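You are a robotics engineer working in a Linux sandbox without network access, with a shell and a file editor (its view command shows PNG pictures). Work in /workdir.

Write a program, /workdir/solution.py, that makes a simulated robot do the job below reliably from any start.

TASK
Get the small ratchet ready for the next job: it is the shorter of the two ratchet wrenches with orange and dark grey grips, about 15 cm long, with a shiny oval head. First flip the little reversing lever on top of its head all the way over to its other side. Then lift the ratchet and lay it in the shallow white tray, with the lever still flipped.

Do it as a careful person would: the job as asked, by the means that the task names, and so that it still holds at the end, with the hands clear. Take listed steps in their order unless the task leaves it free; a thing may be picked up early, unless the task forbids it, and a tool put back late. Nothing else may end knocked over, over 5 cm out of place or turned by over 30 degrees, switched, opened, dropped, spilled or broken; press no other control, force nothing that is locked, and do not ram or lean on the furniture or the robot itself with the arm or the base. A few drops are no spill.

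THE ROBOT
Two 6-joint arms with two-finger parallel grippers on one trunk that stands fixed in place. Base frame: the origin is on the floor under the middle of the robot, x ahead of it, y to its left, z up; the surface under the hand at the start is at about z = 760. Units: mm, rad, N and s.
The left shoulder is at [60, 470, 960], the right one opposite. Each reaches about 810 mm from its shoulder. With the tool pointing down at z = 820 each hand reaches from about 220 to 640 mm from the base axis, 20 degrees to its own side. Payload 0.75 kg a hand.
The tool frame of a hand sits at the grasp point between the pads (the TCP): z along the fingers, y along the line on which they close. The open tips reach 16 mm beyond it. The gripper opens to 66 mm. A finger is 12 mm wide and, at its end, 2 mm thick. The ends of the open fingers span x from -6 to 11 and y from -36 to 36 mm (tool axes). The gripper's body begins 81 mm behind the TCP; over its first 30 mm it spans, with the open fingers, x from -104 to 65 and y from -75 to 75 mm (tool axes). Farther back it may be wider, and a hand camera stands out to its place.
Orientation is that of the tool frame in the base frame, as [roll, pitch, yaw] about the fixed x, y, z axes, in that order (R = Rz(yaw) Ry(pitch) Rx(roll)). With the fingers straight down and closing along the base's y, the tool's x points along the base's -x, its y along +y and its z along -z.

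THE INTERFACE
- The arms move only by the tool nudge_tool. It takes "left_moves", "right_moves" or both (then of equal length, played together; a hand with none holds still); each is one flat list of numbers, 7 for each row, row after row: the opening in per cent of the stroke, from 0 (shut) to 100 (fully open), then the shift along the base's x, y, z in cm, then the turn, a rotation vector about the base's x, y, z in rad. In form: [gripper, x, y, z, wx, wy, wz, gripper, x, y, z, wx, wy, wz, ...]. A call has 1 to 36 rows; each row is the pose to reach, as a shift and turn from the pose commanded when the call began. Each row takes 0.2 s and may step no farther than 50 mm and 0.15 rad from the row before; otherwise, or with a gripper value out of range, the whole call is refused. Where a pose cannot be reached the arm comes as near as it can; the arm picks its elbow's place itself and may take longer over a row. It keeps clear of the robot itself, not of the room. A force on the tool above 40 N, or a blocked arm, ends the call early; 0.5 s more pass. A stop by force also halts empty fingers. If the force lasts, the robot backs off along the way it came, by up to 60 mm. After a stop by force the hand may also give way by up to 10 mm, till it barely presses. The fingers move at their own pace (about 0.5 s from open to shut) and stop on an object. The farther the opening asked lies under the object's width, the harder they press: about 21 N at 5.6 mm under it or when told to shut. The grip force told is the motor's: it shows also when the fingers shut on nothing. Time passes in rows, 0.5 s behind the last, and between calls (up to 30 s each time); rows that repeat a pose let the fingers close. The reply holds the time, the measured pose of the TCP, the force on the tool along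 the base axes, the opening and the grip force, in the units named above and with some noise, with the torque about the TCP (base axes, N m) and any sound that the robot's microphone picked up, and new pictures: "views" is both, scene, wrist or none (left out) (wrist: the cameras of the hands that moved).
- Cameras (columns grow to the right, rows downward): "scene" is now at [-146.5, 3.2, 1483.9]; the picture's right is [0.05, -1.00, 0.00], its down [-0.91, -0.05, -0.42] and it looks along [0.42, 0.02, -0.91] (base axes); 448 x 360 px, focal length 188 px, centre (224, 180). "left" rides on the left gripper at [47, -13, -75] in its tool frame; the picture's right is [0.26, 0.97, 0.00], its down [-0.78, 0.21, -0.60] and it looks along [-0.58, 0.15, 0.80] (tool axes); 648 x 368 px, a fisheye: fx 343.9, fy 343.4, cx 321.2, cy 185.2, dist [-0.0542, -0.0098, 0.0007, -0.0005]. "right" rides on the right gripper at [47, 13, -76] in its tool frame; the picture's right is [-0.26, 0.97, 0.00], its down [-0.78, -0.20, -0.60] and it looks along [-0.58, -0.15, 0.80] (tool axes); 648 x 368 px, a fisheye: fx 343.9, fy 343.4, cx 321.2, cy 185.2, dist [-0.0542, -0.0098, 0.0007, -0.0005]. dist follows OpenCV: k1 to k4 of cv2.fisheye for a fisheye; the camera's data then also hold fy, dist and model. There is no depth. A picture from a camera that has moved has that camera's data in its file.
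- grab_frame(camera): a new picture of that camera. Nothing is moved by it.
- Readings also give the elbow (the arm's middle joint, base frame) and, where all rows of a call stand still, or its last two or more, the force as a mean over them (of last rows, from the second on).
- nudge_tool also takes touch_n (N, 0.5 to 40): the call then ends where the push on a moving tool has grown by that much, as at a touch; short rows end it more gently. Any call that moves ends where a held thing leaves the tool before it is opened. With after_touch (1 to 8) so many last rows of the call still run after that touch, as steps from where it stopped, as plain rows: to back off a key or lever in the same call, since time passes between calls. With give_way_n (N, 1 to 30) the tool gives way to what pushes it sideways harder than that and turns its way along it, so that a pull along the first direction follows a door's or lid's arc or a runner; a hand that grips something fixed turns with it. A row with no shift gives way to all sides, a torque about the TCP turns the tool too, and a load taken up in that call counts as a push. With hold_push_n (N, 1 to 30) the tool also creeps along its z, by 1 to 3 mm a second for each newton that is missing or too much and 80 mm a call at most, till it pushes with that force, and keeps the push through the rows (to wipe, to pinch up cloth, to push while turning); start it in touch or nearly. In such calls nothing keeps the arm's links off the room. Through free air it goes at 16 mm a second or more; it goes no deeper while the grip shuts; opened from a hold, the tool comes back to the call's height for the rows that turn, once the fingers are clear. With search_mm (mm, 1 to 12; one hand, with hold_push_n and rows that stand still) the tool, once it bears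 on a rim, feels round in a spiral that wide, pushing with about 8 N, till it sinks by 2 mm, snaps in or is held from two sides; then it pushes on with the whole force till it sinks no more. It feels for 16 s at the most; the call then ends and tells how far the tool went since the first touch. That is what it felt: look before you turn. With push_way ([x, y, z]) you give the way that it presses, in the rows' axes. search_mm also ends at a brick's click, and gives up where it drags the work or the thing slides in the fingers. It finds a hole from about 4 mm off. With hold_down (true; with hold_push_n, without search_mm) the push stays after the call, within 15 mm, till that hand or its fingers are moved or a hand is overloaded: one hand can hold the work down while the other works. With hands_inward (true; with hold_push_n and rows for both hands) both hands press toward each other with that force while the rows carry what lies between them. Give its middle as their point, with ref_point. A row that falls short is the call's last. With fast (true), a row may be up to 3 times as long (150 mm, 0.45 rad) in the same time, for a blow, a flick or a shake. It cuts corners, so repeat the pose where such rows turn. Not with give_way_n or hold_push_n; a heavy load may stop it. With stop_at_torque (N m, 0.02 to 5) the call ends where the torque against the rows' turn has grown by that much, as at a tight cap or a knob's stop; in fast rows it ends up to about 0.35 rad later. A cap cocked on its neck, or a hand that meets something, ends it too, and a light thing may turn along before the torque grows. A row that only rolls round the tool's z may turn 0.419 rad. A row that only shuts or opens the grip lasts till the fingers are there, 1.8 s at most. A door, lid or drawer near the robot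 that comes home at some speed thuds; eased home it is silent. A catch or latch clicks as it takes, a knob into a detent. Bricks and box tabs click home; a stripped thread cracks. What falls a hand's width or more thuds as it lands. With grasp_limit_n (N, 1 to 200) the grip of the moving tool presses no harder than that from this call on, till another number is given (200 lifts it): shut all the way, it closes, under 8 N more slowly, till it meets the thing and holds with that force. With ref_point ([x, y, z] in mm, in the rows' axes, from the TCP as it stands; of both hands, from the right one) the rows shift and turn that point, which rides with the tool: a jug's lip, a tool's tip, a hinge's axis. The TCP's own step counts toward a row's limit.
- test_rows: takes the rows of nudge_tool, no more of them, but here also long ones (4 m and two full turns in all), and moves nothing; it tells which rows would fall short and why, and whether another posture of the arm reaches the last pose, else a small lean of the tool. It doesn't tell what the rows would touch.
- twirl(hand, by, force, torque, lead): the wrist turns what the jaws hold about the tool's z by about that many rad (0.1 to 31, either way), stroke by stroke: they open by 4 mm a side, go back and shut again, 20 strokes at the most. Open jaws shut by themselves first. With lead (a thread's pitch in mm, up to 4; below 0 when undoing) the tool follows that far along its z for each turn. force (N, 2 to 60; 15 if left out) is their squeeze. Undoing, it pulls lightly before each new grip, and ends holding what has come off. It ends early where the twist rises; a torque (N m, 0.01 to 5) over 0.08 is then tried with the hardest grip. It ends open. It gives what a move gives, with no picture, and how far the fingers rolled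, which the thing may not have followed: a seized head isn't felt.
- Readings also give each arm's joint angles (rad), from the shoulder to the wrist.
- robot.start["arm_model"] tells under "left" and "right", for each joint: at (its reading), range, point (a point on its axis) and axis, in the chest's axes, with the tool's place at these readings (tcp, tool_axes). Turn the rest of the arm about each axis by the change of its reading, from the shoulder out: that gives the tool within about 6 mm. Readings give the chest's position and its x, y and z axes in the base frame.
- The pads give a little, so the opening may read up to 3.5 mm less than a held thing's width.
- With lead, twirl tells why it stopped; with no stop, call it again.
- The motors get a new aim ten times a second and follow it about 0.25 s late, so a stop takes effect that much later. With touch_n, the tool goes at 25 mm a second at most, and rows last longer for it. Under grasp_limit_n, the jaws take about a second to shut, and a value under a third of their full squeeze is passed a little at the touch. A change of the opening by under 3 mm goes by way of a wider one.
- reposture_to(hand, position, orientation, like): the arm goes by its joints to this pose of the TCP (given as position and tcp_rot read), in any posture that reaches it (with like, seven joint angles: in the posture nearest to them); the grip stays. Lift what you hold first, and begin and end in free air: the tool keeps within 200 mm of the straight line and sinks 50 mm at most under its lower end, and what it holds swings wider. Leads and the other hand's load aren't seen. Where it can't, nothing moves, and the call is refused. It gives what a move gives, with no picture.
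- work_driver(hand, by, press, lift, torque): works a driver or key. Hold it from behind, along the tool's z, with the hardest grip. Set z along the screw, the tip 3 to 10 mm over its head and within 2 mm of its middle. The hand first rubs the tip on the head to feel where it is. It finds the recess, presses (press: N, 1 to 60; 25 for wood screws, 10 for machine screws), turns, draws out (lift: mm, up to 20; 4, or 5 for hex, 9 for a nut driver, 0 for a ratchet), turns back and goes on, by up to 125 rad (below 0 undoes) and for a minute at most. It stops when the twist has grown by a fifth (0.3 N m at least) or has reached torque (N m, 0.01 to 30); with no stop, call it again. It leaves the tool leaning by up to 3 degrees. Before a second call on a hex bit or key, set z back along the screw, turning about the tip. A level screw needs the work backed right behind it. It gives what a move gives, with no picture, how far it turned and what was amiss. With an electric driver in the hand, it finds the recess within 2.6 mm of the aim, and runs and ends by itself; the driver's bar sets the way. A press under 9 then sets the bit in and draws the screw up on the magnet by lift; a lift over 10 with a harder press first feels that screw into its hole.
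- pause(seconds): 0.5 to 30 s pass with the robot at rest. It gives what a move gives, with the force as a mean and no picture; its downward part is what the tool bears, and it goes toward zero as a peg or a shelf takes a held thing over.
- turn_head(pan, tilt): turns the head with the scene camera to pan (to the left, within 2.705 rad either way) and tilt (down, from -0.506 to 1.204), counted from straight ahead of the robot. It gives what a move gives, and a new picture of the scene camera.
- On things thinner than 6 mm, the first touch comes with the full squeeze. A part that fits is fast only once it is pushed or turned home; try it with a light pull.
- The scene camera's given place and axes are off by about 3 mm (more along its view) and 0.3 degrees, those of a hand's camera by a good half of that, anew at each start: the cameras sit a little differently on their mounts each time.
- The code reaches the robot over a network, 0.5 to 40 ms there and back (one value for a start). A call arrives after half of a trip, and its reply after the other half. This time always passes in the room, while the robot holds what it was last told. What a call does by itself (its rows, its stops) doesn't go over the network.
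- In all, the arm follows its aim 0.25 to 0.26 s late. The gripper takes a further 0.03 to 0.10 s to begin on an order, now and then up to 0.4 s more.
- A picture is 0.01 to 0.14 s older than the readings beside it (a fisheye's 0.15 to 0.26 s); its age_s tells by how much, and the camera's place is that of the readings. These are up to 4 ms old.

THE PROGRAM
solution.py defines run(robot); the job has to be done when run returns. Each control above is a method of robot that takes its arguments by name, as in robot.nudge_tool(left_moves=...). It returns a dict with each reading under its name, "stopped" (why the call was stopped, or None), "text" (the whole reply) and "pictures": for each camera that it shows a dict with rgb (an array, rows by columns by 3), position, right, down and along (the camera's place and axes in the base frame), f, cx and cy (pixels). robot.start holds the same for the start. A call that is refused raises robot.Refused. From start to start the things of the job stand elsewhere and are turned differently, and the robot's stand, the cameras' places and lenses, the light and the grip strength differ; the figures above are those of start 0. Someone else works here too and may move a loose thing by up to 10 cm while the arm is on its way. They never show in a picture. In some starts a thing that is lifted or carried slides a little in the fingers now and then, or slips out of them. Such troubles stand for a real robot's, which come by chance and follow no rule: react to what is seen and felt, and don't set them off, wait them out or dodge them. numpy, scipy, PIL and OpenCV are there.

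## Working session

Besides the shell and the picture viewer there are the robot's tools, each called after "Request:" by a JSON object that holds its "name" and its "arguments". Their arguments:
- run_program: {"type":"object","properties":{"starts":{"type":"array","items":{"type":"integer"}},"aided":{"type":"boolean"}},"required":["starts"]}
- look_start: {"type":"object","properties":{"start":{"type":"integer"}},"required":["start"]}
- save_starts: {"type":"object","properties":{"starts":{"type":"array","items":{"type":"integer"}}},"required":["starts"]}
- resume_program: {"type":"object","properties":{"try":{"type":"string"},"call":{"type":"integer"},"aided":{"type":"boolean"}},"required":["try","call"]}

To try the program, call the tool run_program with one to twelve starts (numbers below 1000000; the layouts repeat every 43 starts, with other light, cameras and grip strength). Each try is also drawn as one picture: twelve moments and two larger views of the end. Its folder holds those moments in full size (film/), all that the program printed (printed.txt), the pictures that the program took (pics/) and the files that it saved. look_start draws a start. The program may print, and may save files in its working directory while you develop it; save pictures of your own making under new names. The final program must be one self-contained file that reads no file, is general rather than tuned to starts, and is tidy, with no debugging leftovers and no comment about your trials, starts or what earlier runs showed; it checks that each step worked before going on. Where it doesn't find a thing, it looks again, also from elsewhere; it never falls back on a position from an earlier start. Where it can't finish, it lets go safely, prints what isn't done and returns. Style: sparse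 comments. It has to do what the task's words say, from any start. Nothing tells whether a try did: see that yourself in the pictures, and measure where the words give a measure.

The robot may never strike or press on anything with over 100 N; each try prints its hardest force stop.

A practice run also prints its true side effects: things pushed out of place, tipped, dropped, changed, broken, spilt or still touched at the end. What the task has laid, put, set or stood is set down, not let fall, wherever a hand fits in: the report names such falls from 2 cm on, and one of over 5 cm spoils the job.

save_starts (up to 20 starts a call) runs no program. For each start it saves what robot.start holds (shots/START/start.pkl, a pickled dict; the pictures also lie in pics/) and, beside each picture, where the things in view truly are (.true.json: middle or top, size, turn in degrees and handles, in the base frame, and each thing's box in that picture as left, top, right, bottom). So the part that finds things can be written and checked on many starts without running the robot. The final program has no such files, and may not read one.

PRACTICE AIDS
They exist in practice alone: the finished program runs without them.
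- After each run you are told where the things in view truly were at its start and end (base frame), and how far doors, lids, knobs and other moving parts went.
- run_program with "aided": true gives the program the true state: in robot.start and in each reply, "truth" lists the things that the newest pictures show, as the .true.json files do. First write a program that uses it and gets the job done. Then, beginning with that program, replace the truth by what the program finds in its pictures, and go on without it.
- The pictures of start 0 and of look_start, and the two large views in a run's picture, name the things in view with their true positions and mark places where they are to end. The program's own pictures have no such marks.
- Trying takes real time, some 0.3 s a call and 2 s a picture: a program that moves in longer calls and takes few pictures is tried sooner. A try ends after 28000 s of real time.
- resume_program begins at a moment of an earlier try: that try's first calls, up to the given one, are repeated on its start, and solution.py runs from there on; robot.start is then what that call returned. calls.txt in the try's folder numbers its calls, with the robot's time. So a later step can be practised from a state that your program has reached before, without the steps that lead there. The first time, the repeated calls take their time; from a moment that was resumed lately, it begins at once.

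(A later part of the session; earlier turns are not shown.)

Request:
{"name": "run_program", "arguments": {"starts": [1], "aided": true}}

```text
start 1: the program ran to its end; ended at 30 s after 31 calls; force stops 0; side effects: none; picture: runs/005_start1/film.png
truly, at the start (base frame, mm): small ratchet middle [395.0, 74.0, 771.0], turned -179.0 degrees; spares tray top [441.0, -108.0, 763.0], turned 76.0 degrees; star bit socket middle [454.0, 65.0, 791.0], turned -179.0 degrees; small ratchet drive middle [454.0, 71.0, 779.0], turned to 0.0 degrees (shut 0.0, open 360.0); spares tray middle [441.0, -108.0, 771.0], turned 76.0 degrees; long spline bit middle [618.0, 179.0, 774.0], turned -102.0 degrees; long spline bit middle [633.0, 175.0, 774.0], turned -102.0 degrees; spinner handle middle [635.0, 356.0, 772.0], turned 100.0 degrees; long hex bit middle [648.0, 173.0, 774.0], turned -102.0 degrees; long hex bit middle [664.0, 169.0, 774.0], turned -102.0 degrees; big ratchet middle [713.0, 256.0, 778.0], turned 177.0 degrees; long star bit middle [701.0, 161.0, 774.0], turned -102.0 degrees; bit case middle [706.0, 166.0, 770.0], turned -102.0 degrees; long star bit middle [718.0, 158.0, 774.0], turned -102.0 degrees; worn sealing ring middle [642.0, 422.0, 769.0], turned -90.0 degrees; bit case lid middle [682.0, 52.0, 772.0], turned to 180.0 degrees (shut 0.0, open 180.0)
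truly, at the end (base frame, mm): small ratchet middle [395.0, 74.0, 771.0], turned -179.0 degrees; spares tray top [441.0, -108.0, 763.0], turned 76.0 degrees; star bit socket middle [454.0, 65.0, 791.0], turned -179.0 degrees; small ratchet drive middle [454.0, 71.0, 779.0], turned to 0.0 degrees (shut 0.0, open 360.0); spares tray middle [441.0, -108.0, 771.0], turned 76.0 degrees; bit case catch middle [656.0, -5.0, 785.0], turned to -0.0 degrees (shut 0.0, open 25.0); long spline bit middle [618.0, 179.0, 774.0], turned -102.0 degrees; bit case lid middle [682.0, 52.0, 772.0], turned to 180.0 degrees (shut 0.0, open 180.0); long star bit middle [701.0, 161.0, 774.0], turned -102.0 degrees; bit case middle [706.0, 166.0, 770.0], turned -102.0 degrees; big ratchet middle [713.0, 256.0, 778.0], turned 177.0 degrees; filter plug middle [842.0, -90.0, 812.0], turned to 0.0 degrees (shut 0.0, open 720.0); loose bolt middle [581.0, -362.0, 768.0], turned -21.0 degrees; paper towel roll middle [870.0, 39.0, 870.0], turned -50.0 degrees; reducer cover middle [646.0, 421.0, 766.0], turned -90.0 degrees
truly, parts that move: small ratchet drive turns from 0 (shut) to 360 (open) degrees: 0 at the start, 0 to 0 on the way, 0 at the end; bit case lid turns from 0 (shut) to 180 (open) degrees: 180 at the start, 180 to 180 on the way, 180 at the end; bit case catch turns from 0 (shut) to 25 (open) degrees: -0 at the start, -0 to -0 on the way, -0 at the end; small ratchet reverse lever turns from -25 (shut) to 25 (open) degrees: -25 at the start, -25 to -25 on the way, -25 at the end; filter plug turns from 0 (shut) to 720 (open) degrees: 0 at the start, 0 to 0 on the way, 0 at the end
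 [-0.18 -0.31  0.23] [-0.   -0.03 -0.33] q [ 0.75  0.75  0.    1.25  0.    1.15 -0.83] F [-17.1, 14.2, 0.8] w 65.9
dict_keys(['stopped', 'text', 'taken', 'truth', 'pictures'])
taken
left to [344.46 104.72 840.08] err [  2.14   3.68 -13.48] [1.8  0.87 0.21] q [ 0.9   0.57  0.    1.55 -0.01  1.06  0.13] F [13.2, -15.2, -4.5] w 65.9
left to [344.46 104.72 840.08] err [ 0.74 -0.52 -0.18] [ 0.39 -0.23 -0.07] q [ 0.91  0.53  0.    1.55 -0.01  1.06  0.13] F [9.5, -9.7, -5.0] w 65.9
dict_keys(['stopped', 'text', 'taken', 'truth', 'pictures'])
taken
left to [414.95  96.55 816.07] err [-2.35 -1.15 12.83] [-1.44 -1.07 -0.13] q [0.81 0.69 0.   1.32 0.01 1.11 0.02] F [-14.7, 14.9, -0.5] w 65.9
left to [414.95  96.55 816.07] err [-0.15 -0.45  0.73] [-0.39  0.23 -0.01] q [0.81 0.73 0.   1.28 0.01 1.13 0.02] F [-16.1, 15.3, 1.3] w 65.9
dict_keys(['stopped', 'text', 'taken', 'truth', 'pictures'])
taken
left to [395.  74. 841.] err [ 1.6  3.  -9.3] [0.68 1.18 0.59] q [ 0.86  0.73  0.    1.23  0.01  1.21 -0.7 ] F [-9.6, 11.8, -2.9] w 65.9
left to [422.68 119.37 832.07] err [-2.78 -3.17 -7.37] [ 0.07  1.93 -0.38] q [ 0.77  0.7   0.    1.31  0.02  1.16 -1.61] F [17.5, -16.8, -3.4] w 65.9
left to [422.68 119.37 832.07] err [ 0.42 -0.37  0.53] [-0.18  0.23 -0.19] q [ 0.77  0.67  0.    1.33  0.01  1.14 -1.59] F [16.8, -17.4, -3.2] w 65.9
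dict_keys(['stopped', 'text', 'taken', 'truth', 'pictures'])
taken
left to [446.65  86.51 832.07] err [ 2.35 -0.21 15.33] [-1.81  0.8   0.3 ] q [ 0.77  0.79  0.    1.06  0.03  1.28 -2.38] F [-18.3, 17.3, -0.8] w 65.9
left to [446.65  86.51 832.07] err [ 2.65 -0.51  3.63] [-0.61 -0.28 -0.4 ] q [ 0.78  0.81  0.    1.06  0.    1.26 -2.37] F [-1.2, 1.7, 4.4] w 65.9
dict_keys(['stopped', 'text', 'taken', 'truth', 'pictures'])
taken
left to [440.37  46.32 832.07] err [-3.27  0.88 -3.97] [-0.03  0.27  1.68] q [ 0.84  0.92  0.    0.87  0.    1.35 -3.06] F [-19.8, 22.2, 0.0] w 65.9
left to [440.37  46.32 832.07] err [-2.87 -0.22 -3.17] [ 0.27 -0.02  1.4 ] q [ 0.84  0.92  0.    0.87 -0.    1.35 -3.06] F [-18.9, 22.0, -1.5] w 65.9
dict_keys(['stopped', 'text', 'taken', 'truth', 'pictures'])
taken
left to [407.51  22.35 832.07] err [28.49 22.15 -3.07] [ 0.35 -0.53 46.  ] q [ 0.85  0.93  0.    0.86 -0.01  1.36 -3.06] F [-20.3, 23.8, -0.1] w 65.9
left to [407.51  22.35 832.07] err [26.99 20.85 -2.67] [ 0.46 -0.8  45.59] q [ 0.85  0.93  0.    0.86 -0.02  1.36 -3.06] F [-19.3, 22.9, -0.8] w 65.9
dict_keys(['stopped', 'text', 'taken', 'truth', 'pictures'])
taken
```

```bash
cd /workdir; ls runs/005_start1 runs/005_start1/pics; cat runs/005_start1/calls.txt | head; head -30 runs/005_start1/printed.txt; cat > dev/mont.py <<'EOF'
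import sys, cv2, numpy as np
def mont(files, out, cols=3, scale=1.0):
    ims=[cv2.imread(f) if isinstance(f,str) else f for f in files]
    H=max(i.shape[0] for i in ims); W=max(i.shape[1] for i in ims)
    o=[]
    for f,i in zip(files,ims):
        c=np.zeros((H,W,3),np.uint8); c[:i.shape[0],:i.shape[1]]=i
        if scale!=1: c=cv2.resize(c,None,fx=scale,fy=scale,interpolation=cv2.INTER_CUBIC if scale>1 else cv2.INTER_AREA)
        if isinstance(f,str): cv2.putText(c,'/'.join(f.split('/')[-3::2]),(4,14),0,0.45,(0,255,255),1)
        o.append(c)
    while len(o)%cols: o.append(np.zeros_like(o[0]))
    cv2.imwrite(out,np.vstack([np.hstack(o[i:i+cols]) for i in range(0,len(o),cols)]))
if __name__=='__main__':
    mont(sys.argv[3:],'/workdir/tmp/m.png',int(sys.argv[1]),float(sys.argv[2]))
EOF
python3 dev/mont.py 3 1 $(ls runs/005_start1/pics/*left.png | tail -10 | head -9)
```

```text
runs/005_start1:
calls.txt
film
film.png
log.pkl
pics
printed.txt
solution.py

runs/005_start1/pics:
000_left.json
000_left.png
000_right.json
000_right.png
000_scene.json
000_scene.png
003_left.json
003_left.png
007_left.json
007_left.png
010_left.json
010_left.png
014_left.json
014_left.png
017_left.json
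017_left.png
021_left.json
021_left.png
026_left.json
026_left.png
029_left.json
029_left.png
033_left.json
033_left.png
036_left.json
036_left.png
1 2.3 s nudge_tool
2 3.3 s nudge_tool
3 3.3 s grab_frame
4 4.6 s nudge_tool
5 5.5 s nudge_tool
6 5.6 s grab_frame
7 9.1 s nudge_tool
8 10.0 s nudge_tool
9 10.0 s grab_frame
10 11.4 s nudge_tool
dict_keys(['stopped', 'text', 't', 'left_position', 'left_tcp_rot', 'left_ft_force', 'left_torque', 'left_gripper_width', 'left_grip_force', 'left_joint angles', 'left_elbow', 'right_position', 'right_tcp_rot', 'right_ft_force', 'right_torque', 'right_gripper_width', 'right_grip_force', 'right_joint angles', 'right_elbow', 'chest position', 'chest axes', 'head pan, tilt', 'truth', 'pictures', 'arm_model'])
{'name': 'small ratchet', 'centre': [395.0, 74.0, 771.0], 'size': [144.0, 25.0, 21.0], 'yaw': -179.0, 'tilt': 28, 'foot_top_z': [756.0, 786.0]}
left to [337.54  59.99 840.08] err [-1.74  5.11  2.02] [0.26 0.   0.09] q [ 0.97  0.61  0.    1.41 -0.    1.13  0.98] F [-9.5, 16.5, 2.1] w 65.9
left to [337.54  59.99 840.08] err [ 0.66 -1.19  0.22] [-0.02 -0.29  0.09] q [ 0.98  0.63  0.    1.38 -0.    1.13  0.98] F [-11.4, 17.5, -0.9] w 65.9
dict_keys(['stopped', 'text', 'taken', 'truth', 'pictures'])
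taken
left to [409.94  65.45 816.07] err [-2.24 -1.75 -1.67] [-0.21 -0.11  0.09] q [0.86 0.8  0.   1.16 0.   1.18 0.86] F [-15.6, 17.2, 1.0] w 65.9
left to [409.94  65.45 816.07] err [-0.44 -0.25 -0.47] [ 0.03 -0.   -0.32] q [0.86 0.8  0.   1.15 0.   1.19 0.85] F [-14.6, 17.0, 0.4] w 65.9
dict_keys(['stopped', 'text', 'taken', 'truth', 'pictures'])
taken
left to [380.99 131.46 840.08] err [  0.51   0.54 -12.38] [1.49 2.61 0.1 ] q [ 0.81  0.59  0.    1.5   0.02  1.1  -0.77] F [13.4, -14.9, -4.9] w 65.9
left to [380.99 131.46 840.08] err [0.51 1.14 0.92] [-0.11 -0.03  0.13] q [ 0.81  0.54  0.    1.55  0.    1.06 -0.76] F [15.1, -14.6, -4.3] w 65.9
dict_keys(['stopped', 'text', 'taken', 'truth', 'pictures'])
taken
left to [440.48 115.01 816.07] err [-1.08 -1.61 13.13] [-1.2  -1.18  0.08] q [ 0.75  0.71  0.    1.28  0.    1.13 -0.81] F [-16.2, 15.0, 0.5] w 65.9
left to [440.48 115.01 816.07] err [-0.18 -0.31  0.23] [-0.   -0.03 -0.33] q [ 0.75  0.75  0.    1.25  0.    1.15 -0.83] F [-17.1, 14.2, 0.8] w 65.9
dict_keys(['stopped', 'text', 'taken', 'truth', 'pictures'])
taken
left to [344.46 104.72 840.08] err [  2.14   3.68 -13.48] [1.8  0.87 0.21] q [ 0.9   0.57  0.    1.55 -0.01  1.06  0.13] F [13.2, -15.2, -4.5] w 65.9
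left to [344.46 104.72 840.08] err [ 0.74 -0.52 -0.18] [ 0.39 -0.23 -0.07] q [ 0.91  0.53  0.    1.55 -0.01  1.06  0.13] F [9.5, -9.7, -5.0] w 65.9
dict_keys(['stopped', 'text', 'taken', 'truth', 'pictures'])
taken
left to [414.95  96.55 816.07] err [-2.35 -1.15 12.83] [-1.44 -1.07 -0.13] q [0.81 0.69 0.   1.32 0.01 1.11 0.02] F [-14.7, 14.9, -0.5] w 65.9
left to [414.95  96.55 816.07] err [-0.15 -0.45  0.73] [-0.39  0.23 -0.01] q [0.81 0.73 0.   1.28 0.01 1.13 0.02] F [-16.1, 15.3, 1.3] w 65.9
dict_keys(['stopped', 'text', 'taken', 'truth', 'pictures'])
taken
left to [395.  74. 841.] err [ 1.6  3.  -9.3] [0.68 1.18 0.59] q [ 0.86  0.73  0.    1.23  0.01  1.21 -0.7 ] F [-9.6, 11.8, -2.9] w 65.9
left to [422.68 119.37 832.07] err [-2.78 -3.17 -7.37] [ 0.07  1.93 -0.38] q [ 0.77  0.7   0.    1.31  0.02  1.16 -1.61] F [17.5, -16.8, -3.4] w 65.9
left to [422.68 119.37 832.07] err [ 0.42 -0.37  0.53] [-0.18  0.23 -0.19] q [ 0.77  0.67  0.    1.33  0.01  1.14 -1.59] F [16.8, -17.4, -3.2] w 65.9
dict_keys(['stopped', 'text', 'taken', 'truth', 'pictures'])
```

View /workdir/tmp/m.png

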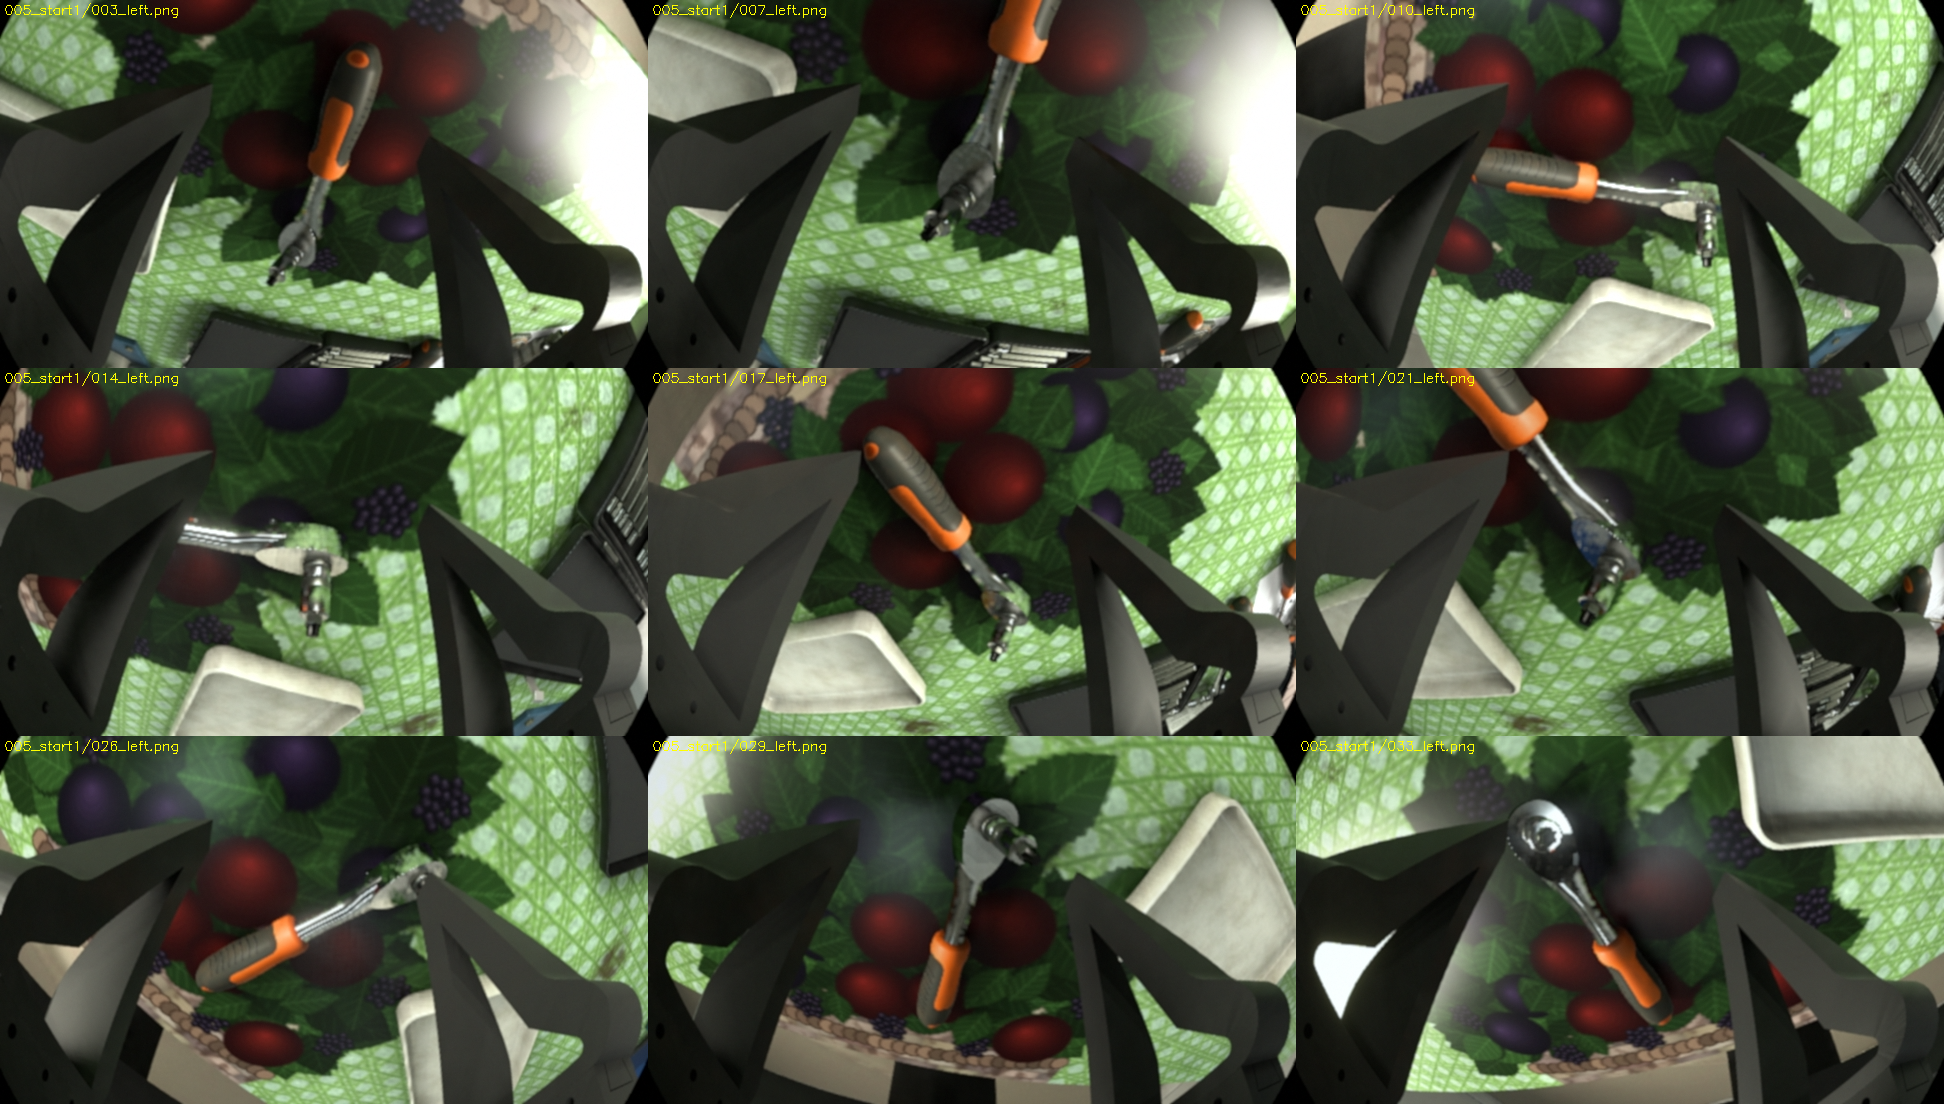

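```bash
cd /workdir; python3 dev/mont.py 2 1.5 runs/005_start1/pics/003_left.png runs/005_start1/pics/014_left.png runs/005_start1/pics/026_left.png runs/005_start1/pics/010_left.png; python3 -c "
import pickle
L=pickle.load(open('runs/005_start1/log.pkl','rb'))
print(L[1]['text']); print(L[2]['text'], L[2]['taken']); print([t for t in L[2]['truth'] if 'small r' in t['name'] or 'star bit s' in t['name']])
print(L[-2]['text'])
"
```

```text
t: 3.3
left_position: [338.2, 58.8, 840.3]
left_tcp_rot: [3.142, 0.005, -3.14]
left_ft_force: [-11.4, 17.5, -0.9]
left_torque: [-0.35, -0.14, 0.01]
left_gripper_width: 65.9
left_grip_force: 0.1
left_joint angles: [0.977, 0.628, 0.0, 1.382, -0.003, 1.129, 0.979]
left_elbow: [184.4, 282.9, 1169.1]
right_position: [319.1, -152.1, 1038.5]
right_tcp_rot: [-3.136, -0.011, -3.14]
right_ft_force: [-0.9, -1.4, -1.8]
right_torque: [0.1, -0.18, -0.06]
right_gripper_width: 65.7
right_grip_force: 0.0
right_joint angles: [0.885, 0.18, 0.0, 1.412, 0.005, 1.56, 0.881]
right_elbow: [129.1, -384.8, 1245.1]
left joints allow a turn about the tool's z of: [4.014, -2.094]
chest position: [0.1, 0.0, 959.8]
chest axes: [[1.0, 0.0, 0.0], [0.0, 1.0, 0.0], [0.0, 0.0, 1.0]]
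head pan, tilt: [0.002, 1.061]
taken 
[{'name': 'small ratchet', 'centre': [395.0, 74.0, 771.0], 'size': [144.0, 25.0, 21.0], 'yaw': -179.0, 'tilt': 28, 'foot_top_z': [756.0, 786.0]}, {'name': 'star bit socket', 'centre': [454.0, 65.0, 791.0], 'size': [12.0, 12.0, 28.0], 'yaw': -179.0, 'tilt': 28, 'foot_top_z': [776.0, 806.0]}, {'name': 'small ratchet drive', 'centre': [454.0, 71.0, 779.0], 'moves': 'turns', 'axis': [0.01, -0.46, 0.89], 'pivot': [454.0, 73.0, 776.0], 'now': 0.0, 'shut_open': [0.0, 360.0]}]
t: 30.3
left_position: [434.5, 43.2, 829.4]
left_tcp_rot: [-3.126, 0.002, -0.775]
left_ft_force: [-19.3, 22.9, -0.8]
left_torque: [-0.32, -0.21, 0.01]
left_gripper_width: 65.9
left_grip_force: 0.0
left_joint angles: [0.855, 0.925, 0.0, 0.86, -0.016, 1.358, -3.058]
left_elbow: [240.1, 261.4, 1095.4]
left hand out of reach, approached as far as the arm can: row 1 (row 1: joint 6 at its end (1 is at the shoulder); short by 3.0 mm and 0.105 rad)
right_position: [319.3, -152.5, 1038.7]
right_tcp_rot: [-3.136, -0.012, -3.14]
right_ft_force: [-0.3, -0.1, 0.1]
right_torque: [0.01, -0.08, -0.03]
right_gripper_width: 65.7
right_grip_force: 0.2
right_joint angles: [0.883, 0.18, 0.0, 1.412, 0.007, 1.562, 0.881]
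right_elbow: [132.0, -383.4, 1243.2]
left joints allow a turn about the tool's z of: [0.0, -6.109]
chest position: [0.1, 0.0, 959.8]
chest axes: [[1.0, 0.0, 0.0], [0.0, 1.0, 0.0], [0.0, 0.0, 1.0]]
head pan, tilt: [0.002, 1.061]
```

View /workdir/tmp/m.png

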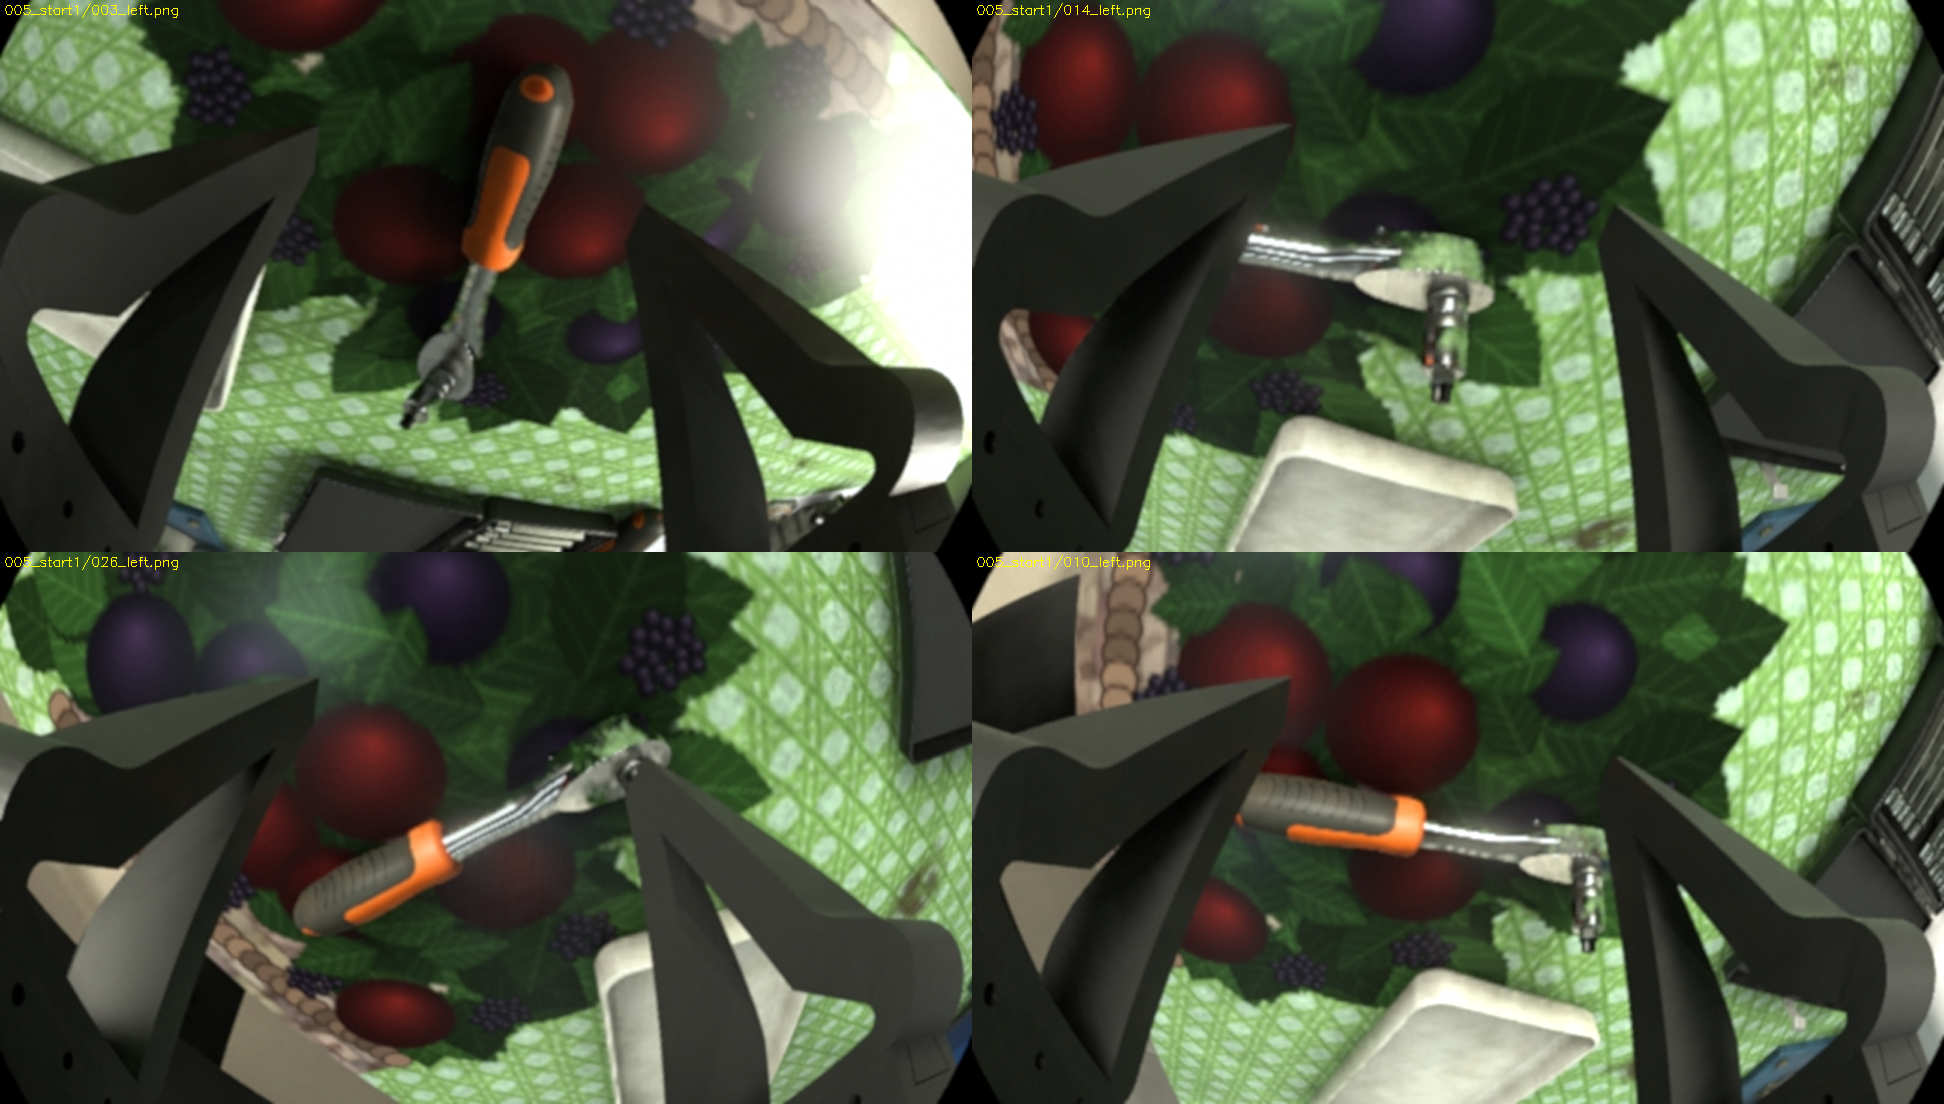

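View /workdir/runs/005_start1/film.png

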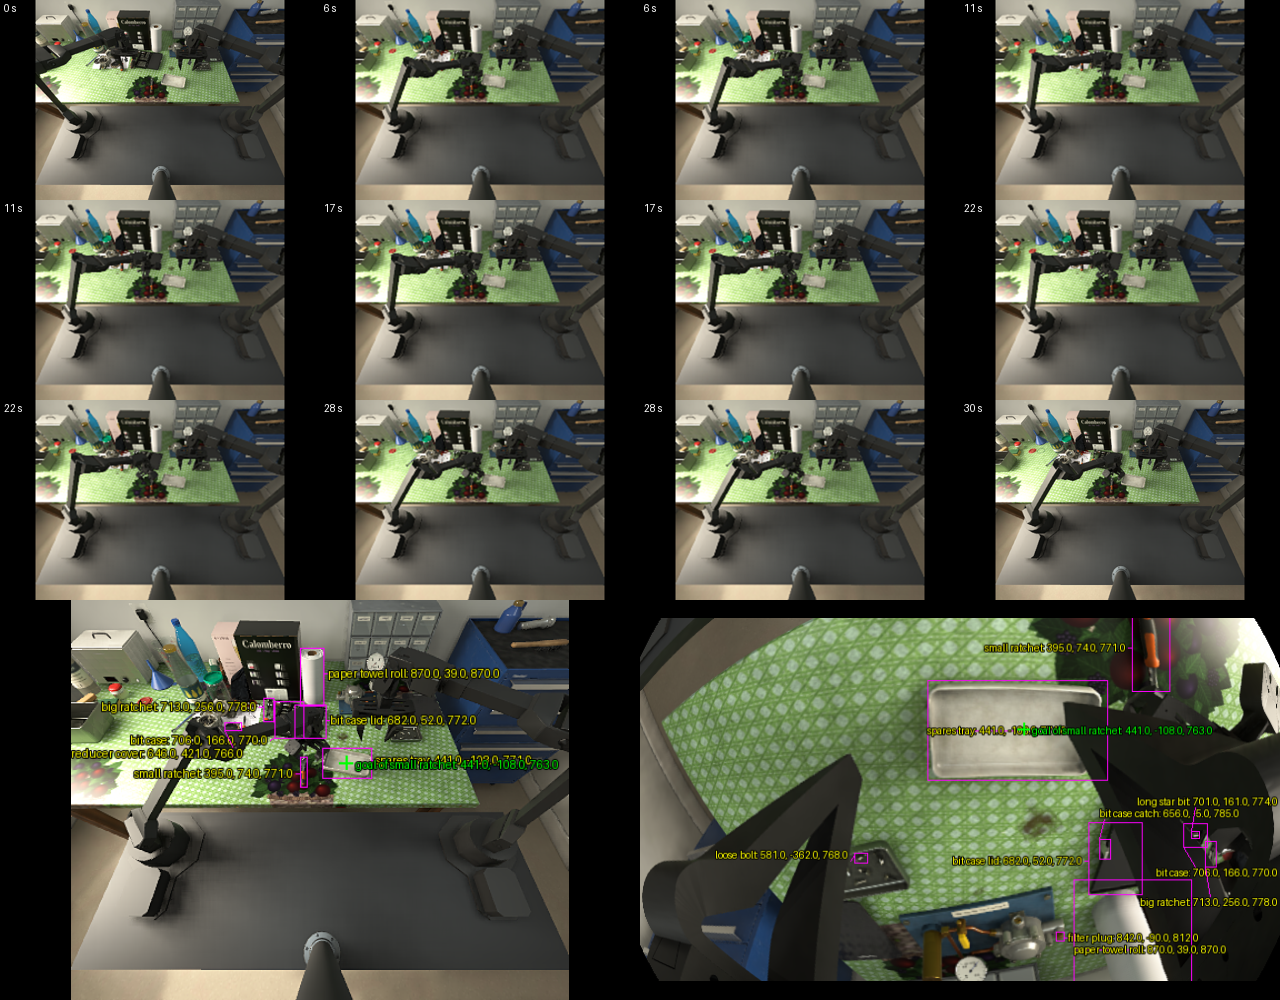

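```bash
cd /workdir/dev && cat > kin.py <<'EOF'
class Kin:
    """Forward and inverse kinematics of one arm, six joints."""
    USED = [0, 1, 3, 4, 5, 6]

    def __init__(self, start, side):
        m = start['arm_model'][side]
        C, c = np.array(start['chest axes']).T, np.array(start['chest position'])
        self.at = np.array(m['at'])[self.USED]
        self.lo, self.hi = np.array(m['range'])[self.USED].T
        self.point = np.array(m['point'])[self.USED] @ C.T + c
        self.axis = np.array([unit(C @ m['axis'][i]) for i in self.USED])
        self.tcp = C @ m['tcp'] + c
        self.R = Rot.from_matrix(C @ np.array(m['tool_axes']).T).as_matrix()

    def chain(self, q):
        R, t, pts, axs = np.eye(3), np.zeros(3), [], []
        for p, a, d in zip(self.point, self.axis, q - self.at):
            pts.append(R @ p + t)
            axs.append(R @ a)
            S = rv(a * d)
            t, R = t + R @ (p - S @ p), R @ S
        return R @ self.tcp + t, R @ self.R, np.array(pts), np.array(axs)

    def fk(self, q):
        return self.chain(q)[:2]

    def jac(self, q):
        p, _, pts, axs = self.chain(q)
        return np.vstack([np.cross(axs, p - pts).T, axs.T])

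    def ik(self, p, R, q):
        q = np.array(q, float)
        W = np.array([1, 1, 1, 200, 200, 200.])
        for _ in range(60):
            p1, R1, pts, axs = self.chain(q)
            e = np.r_[p - p1, logr(R @ R1.T)] * W
            if np.abs(e).max() < 0.01:
                return q
            J = np.vstack([np.cross(axs, p1 - pts).T, axs.T]) * W[:, None]
            d = np.linalg.solve(J.T @ J + 4 * np.eye(6), J.T @ e)
            q = np.clip(q + d * min(1, 0.4 / np.abs(d).max()), self.lo - 0.3, self.hi + 0.3)
        return None
EOF
cat > base1.py <<'EOF'
import json, pickle
import numpy as np, cv2
from scipy.spatial.transform import Rotation as Rot
np.set_printoptions(precision=2, suppress=True, linewidth=160)

def unit(v):
    v = np.asarray(v, float); return v / np.linalg.norm(v)
def rv(v): return cv2.Rodrigues(np.asarray(v, float))[0]
def logr(R): return Rot.from_matrix(R).as_rotvec()
def frame(z, x):
    z = unit(z); x = unit(np.asarray(x, float) - np.dot(x, z) * z)
    return np.column_stack([x, np.cross(z, x), z])
EOF
cat kin.py >> base1.py
cat >> base1.py <<'EOF'
class Bot:
    def __init__(s, robot):
        s.r = robot; s.last = robot.start; s.grip = {'left': 100, 'right': 100}; s.log = []
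        s.cmd = {h: s.pose(h) for h in s.grip}
        s.log.append(dict(kind='start', **robot.start))
    def pose(s, h):
        return np.array(s.last[h + '_position'], float), Rot.from_euler('xyz', s.last[h + '_tcp_rot']).as_matrix()
    def q(s, h): return np.array(s.last[h + '_joint angles'])[Kin.USED]
    def note(s, r, **kw):
        s.last = r
        s.log.append(dict(r, cmd=dict(s.cmd), **kw))
        if r['stopped']: print('STOP', r['stopped'])
        return r
    def by(s, h, d, w, grip=None, step=30., turn=0.12, hold=1, **kw):
        if grip is not None: s.grip[h] = grip
        d = np.asarray(d, float); w = np.asarray(w, float)
        n = int(max(1, np.ceil(np.linalg.norm(d) / step), np.ceil(np.linalg.norm(w) / turn)))
        rows = []
        for i in list(range(1, n + 1)) + [n] * hold:
            rows += [s.grip[h], *(d * i / n / 10), *(w * i / n)]
        s.cmd[h] = (s.cmd[h][0] + d, rv(w) @ s.cmd[h][1])
        r = s.note(s.r.nudge_tool(**{h + '_moves': [float(x) for x in rows]}, **kw), kind='move', hand=h)
        if 'out of reach' in r['text']: print([l for l in r['text'].split('\n') if 'out of reach' in l])
        return r
    def go(s, h, p, R, times=1, **kw):
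        for _ in range(times):
            p0, R0 = s.pose(h)
            r = s.by(h, np.asarray(p) - p0, logr(R @ R0.T), **kw)
        p1, R1 = s.pose(h)
        print(h, 'to', np.asarray(p), 'err', p1 - p, np.degrees(logr(R1 @ R.T)), 'q', s.q(h), 'F', r[h + '_ft_force'], 'w', r[h + '_gripper_width'])
        return r
    def look(s, cam):
        r = s.r.grab_frame(camera=cam)
        s.log.append(dict(r, kind='look', state={k: v for k, v in s.last.items() if k not in ('pictures', 'truth')}))
        return r
    def save(s): pickle.dump(s.log, open('log.pkl', 'wb'))
def thing(r, name):
    for x in r.get('truth', []):
        if x['name'] == name: return x
def show(r):
    for x in r.get('truth', []):
        if 'small rat' in x['name'] or 'star bit s' in x['name']: print('   ', {k: v for k, v in x.items() if k in ('name', 'centre', 'yaw', 'tilt', 'axis', 'pivot', 'now', 'box')})
EOF
cat > e2.py <<'EOF'
def run(robot):
    b = Bot(robot)
    try: main(b, robot)
    finally: b.save()
def main(b, robot):
    t = thing(robot.start, 'small ratchet'); print(t)
    c = np.array(t['centre']); a = np.radians(t['yaw']); ax = np.array([np.cos(a), np.sin(a), 0])
    R = frame([0, 0, -1], ax)
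    g = c + 20 * ax
    b.go('left', g + [0, 0, 60], R, 2); b.look('left')
    b.go('left', g + [0, 0, 25], R, 2); b.look('left')
    r = b.by('left', [0, 0, -40], [0, 0, 0], touch_n=8, step=5); print(r['text'])
    b.look('left')
    p, _ = b.pose('left')
    b.go('left', p + [0, 0, 2], R, 2)
    r = b.by('left', [0, 0, 0], [0, 0, 0], grip=0, hold=3); print(r['text']); show(b.look('left'))
    b.go('left', g + [0, 0, 150], R, 1); show(b.look('left'))
    P = np.array([380, 0, 930.])
    Rl = frame([0.3, -1, 0], [0, 0, -1])
    b.go('right', [380, -250, 1000], frame([0, 0, -1], [-1, 0, 0]))
    b.go('left', P, Rl, 2); show(b.look('left')); show(b.look('scene'))
    Rr = frame([0.3, 1, -0.3], [0, 0, -1])
    b.go('right', [350, -130, 1000], Rr, 2); show(b.look('right'))
EOF
cat base1.py e2.py > ../solution.py
```

```text
(no output)
```

Request:
{"name": "run_program", "arguments": {"starts": [1], "aided": true}}

```text
start 1: the program ran to its end; ended at 23 s after 22 calls; force stops 0; side effects: small ratchet is still touched; picture: runs/006_start1/film.png
truly, at the start (base frame, mm): small ratchet middle [395.0, 74.0, 771.0], turned -179.0 degrees; spares tray top [441.0, -108.0, 763.0], turned 76.0 degrees; star bit socket middle [454.0, 65.0, 791.0], turned -179.0 degrees; small ratchet drive middle [454.0, 71.0, 779.0], turned to 0.0 degrees (shut 0.0, open 360.0); spares tray middle [441.0, -108.0, 771.0], turned 76.0 degrees; long spline bit middle [618.0, 179.0, 774.0], turned -102.0 degrees; long spline bit middle [633.0, 175.0, 774.0], turned -102.0 degrees; spinner handle middle [635.0, 356.0, 772.0], turned 100.0 degrees; long hex bit middle [648.0, 173.0, 774.0], turned -102.0 degrees; long hex bit middle [664.0, 169.0, 774.0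], turned -102.0 degrees; big ratchet middle [713.0, 256.0, 778.0], turned 177.0 degrees; long star bit middle [701.0, 161.0, 774.0], turned -102.0 degrees; bit case middle [706.0, 166.0, 770.0], turned -102.0 degrees; long star bit middle [718.0, 158.0, 774.0], turned -102.0 degrees; worn sealing ring middle [642.0, 422.0, 769.0], turned -90.0 degrees; bit case lid middle [682.0, 52.0, 772.0], turned to 180.0 degrees (shut 0.0, open 180.0)
truly, at the end (base frame, mm): small ratchet reverse lever middle [425.0, -22.0, 928.0], turned to -25.0 degrees (shut -25.0, open 25.0); small ratchet middle [390.0, 2.0, 918.0], turned 144.0 degrees; spares tray top [441.0, -108.0, 763.0], turned 76.0 degrees; small ratchet drive middle [430.0, -29.0, 951.0], turned to 0.0 degrees (shut 0.0, open 360.0); star bit socket middle [424.0, -27.0, 963.0], turned 144.0 degrees; spares tray middle [441.0, -108.0, 771.0], turned 76.0 degrees; bit case catch middle [656.0, -5.0, 785.0], turned to -0.0 degrees (shut 0.0, open 25.0); long spline bit middle [618.0, 179.0, 774.0], turned -102.0 degrees; long spline bit middle [633.0, 175.0, 774.0], turned -102.0 degrees; bit case lid middle [682.0, 52.0, 772.0], turned to 180.0 degrees (shut 0.0, open 180.0); long hex bit middle [648.0, 173.0, 774.0], turned -102.0 degrees; long hex bit middle [664.0, 169.0, 774.0], turned -102.0 degrees; long star bit middle [701.0, 161.0, 774.0], turned -102.0 degrees; bit case middle [706.0, 166.0, 770.0], turned -102.0 degrees; long star bit middle [718.0, 158.0, 774.0], turned -102.0 degrees; short hex bit middle [731.0, 131.0, 774.0], turned -102.0 degrees
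truly, parts that move: small ratchet drive turns from 0 (shut) to 360 (open) degrees: 0 at the start, 0 to 0 on the way, 0 at the end; bit case lid turns from 0 (shut) to 180 (open) degrees: 180 at the start, 180 to 180 on the way, 180 at the end; bit case catch turns from 0 (shut) to 25 (open) degrees: -0 at the start, -0 to -0 on the way, -0 at the end; small ratchet reverse lever turns from -25 (shut) to 25 (open) degrees: -25 at the start, -25 to -25 on the way, -25 at the end
name': 'small ratchet drive', 'centre': [455.0, 71.0, 779.0], 'axis': [0.03, -0.46, 0.89], 'pivot': [455.0, 72.0, 776.0], 'now': 0.0}
    {'name': 'star bit socket', 'centre': [455.0, 64.0, 791.0], 'yaw': -176.0, 'tilt': 27}
left to [375.    73.65 921.  ] err [  0.4   -0.25 -20.9 ] [1.95 1.47 0.16] q [0.9  0.62 1.18 0.   1.38 0.92] F [-2.0, 1.4, -11.0] w 18.4
    {'name': 'small ratchet', 'centre': [395.0, 72.0, 877.0], 'yaw': -176.0, 'tilt': 35}
    {'name': 'small ratchet drive', 'centre': [454.0, 72.0, 864.0], 'axis': [0.33, -0.47, 0.82], 'pivot': [452.0, 73.0, 862.0], 'now': 0.0}
    {'name': 'star bit socket', 'centre': [458.0, 65.0, 875.0], 'yaw': -176.0, 'tilt': 35}
right to [ 380 -250 1000] err [-0.3  0.3 -6.6] [-0.32  0.97 -0.03] q [0.6  0.13 1.63 0.01 1.4  0.6 ] F [13.4, 10.2, 3.1] w 65.7
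["left hand out of reach, approached as far as the arm can: row 10 (row 10: the arm can't take that pose from this posture; short by 3.0 mm and 0.087 rad)"]
["left hand out of reach, approached as far as the arm can: row 1 (row 1: the arm can't take that pose from this posture; short by 3.0 mm and 0.105 rad)"]
left to [380.   0. 930.] err [-2.5 28.7 -8.2] [26.54 34.79 24.1 ] q [ 0.94  0.31  1.9   0.45  0.05 -0.11] F [10.6, -13.4, -7.2] w 18.4
    {'name': 'small ratchet', 'centre': [389.0, 0.0, 918.0], 'yaw': 143.0, 'tilt': 26}
    {'name': 'small ratchet drive', 'centre': [428.0, -31.0, 951.0], 'axis': [-0.42, 0.13, 0.9], 'pivot': [429.0, -31.0, 948.0], 'now': -0.0}
    {'name': 'star bit socket', 'centre': [422.0, -29.0, 963.0], 'yaw': 143.0, 'tilt': 26}
    {'name': 'small ratchet', 'centre': [389.0, 0.0, 918.0], 'yaw': 143.0, 'tilt': 26}
    {'name': 'small ratchet drive', 'centre': [428.0, -30.0, 951.0], 'axis': [-0.42, 0.13, 0.9], 'pivot': [430.0, -31.0, 948.0], 'now': -0.0}
    {'name': 'star bit socket', 'centre': [422.0, -29.0, 963.0], 'yaw': 143.0, 'tilt': 26}
right to [ 350 -130 1000] err [ 0.5 -1.   1.2] [ 0.63 -0.1   0.21] q [ 0.58  0.01  2.31  2.03  0.77 -2.39] F [2.9, -1.6, 5.1] w 65.7
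    {'name': 'small ratchet reverse lever', 'centre': [425.0, -22.0, 928.0], 'axis': [-0.41, 0.13, 0.9], 'pivot': [425.0, -23.0, 931.0], 'now': -25.0}
    {'name': 'small ratchet', 'centre': [390.0, 2.0, 918.0], 'yaw': 144.0, 'tilt': 26}
    {'name': 'small ratchet drive', 'centre': [430.0, -29.0, 951.0], 'axis': [-0.41, 0.13, 0.9], 'pivot': [431.0, -29.0, 948.0], 'now': 0.0}
    {'name': 'star bit socket', 'centre': [424.0, -27.0, 963.0], 'yaw': 144.0, 'tilt': 26}
```

```bash
cd /workdir; head -60 runs/006_start1/printed.txt | grep -v -e right_ -e chest -e elbow; python3 dev/mont.py 3 1 $(ls runs/006_start1/pics/*.png | tail -8)
```

```text
{'name': 'small ratchet', 'centre': [395.0, 74.0, 771.0], 'size': [144.0, 25.0, 21.0], 'yaw': -179.0, 'tilt': 28, 'foot_top_z': [756.0, 786.0]}
left to [375.    73.65 831.  ] err [ 1.2  -1.35 -0.3 ] [-0.09 -0.17 -0.11] q [0.9  0.68 1.32 0.   1.14 0.92] F [-13.2, 17.2, -0.6] w 65.9
left to [375.    73.65 796.  ] err [-1.    0.45 -1.7 ] [ 0.04 -0.11  0.01] q [0.9  0.73 1.36 0.   1.05 0.92] F [4.7, -5.1, 4.0] w 65.9
STOP stopped in row 6 (left hand): the force on the tool changed by as much as was asked; the commanded pose now lies on the row's line, as far along as the tool got
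t: 7.2
left_position: [374.6, 73.4, 779.2]
left_tcp_rot: [-3.136, 0.007, -3.13]
left_ft_force: [2.0, -1.6, 1.1]
left_torque: [-0.51, -0.09, -0.07]
left_gripper_width: 65.6
left_grip_force: 0.0
left_joint angles: [0.901, 0.757, 0.0, 1.367, 0.0, 1.009, 0.911]
left joints allow a turn about the tool's z of: [3.84, -2.094]
head pan, tilt: [0.002, 1.061]
stopped in row 6 (left hand): the force on the tool changed by as much as was asked; the commanded pose now lies on the row's line, as far along as the tool got
left to [374.6  73.4 781.2] err [ 0.1 -0.3  1.5] [-0.04  0.11  0.12] q [0.9  0.76 1.35 0.   1.03 0.92] F [-10.5, 13.3, -0.6] w 66.1
t: 10.9
left_position: [375.2, 72.9, 784.3]
left_tcp_rot: [3.14, -0.002, -3.123]
left_ft_force: [-10.0, 12.0, 0.3]
left_mean force: [-10.75, 13.91, 0.04]
left_torque: [-0.31, -0.14, -0.03]
left_gripper_width: 18.5
left_grip_force: 32.7
left_joint angles: [0.901, 0.757, 0.0, 1.347, 0.0, 1.038, 0.918]
left joints allow a turn about the tool's z of: [3.84, -2.094]
head pan, tilt: [0.002, 1.061]
    {'name': 'small ratchet', 'centre': [395.0, 71.0, 771.0], 'yaw': -176.0, 'tilt': 27}
    {'name': 'small ratchet drive', 'centre': [455.0, 71.0, 779.0], 'axis': [0.03, -0.46, 0.89], 'pivot': [455.0, 72.0, 776.0], 'now': 0.0}
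    {'name': 'star bit socket', 'centre': [455.0, 64.0, 791.0], 'yaw': -176.0, 'tilt': 27}
left to [375.    73.65 921.  ] err [  0.4   -0.25 -20.9 ] [1.95 1.47 0.16] q [0.9  0.62 1.18 0.   1.38 0.92] F [-2.0, 1.4, -11.0] w 18.4
    {'name': 'small ratchet', 'centre': [395.0, 72.0, 877.0], 'yaw': -176.0, 'tilt': 35}
    {'name': 'small ratchet drive', 'centre': [454.0, 72.0, 864.0], 'axis': [0.33, -0.47, 0.82], 'pivot': [452.0, 73.0, 862.0], 'now': 0.0}
    {'name': 'star bit socket', 'centre': [458.0, 65.0, 875.0], 'yaw': -176.0, 'tilt': 35}
right to [ 380 -250 1000] err [-0.3  0.3 -6.6] [-0.32  0.97 -0.03] q [0.6  0.13 1.63 0.01 1.4  0.6 ] F [13.4, 10.2, 3.1] w 65.7
["left hand out of reach, approached as far as the arm can: row 10 (row 10: the arm can't take that pose from this posture; short by 3.0 mm and 0.087 rad)"]
["left hand out of reach, approached as far as the arm can: row 1 (row 1: the arm can't take that pose from this posture; short by 3.0 mm and 0.105 rad)"]
```

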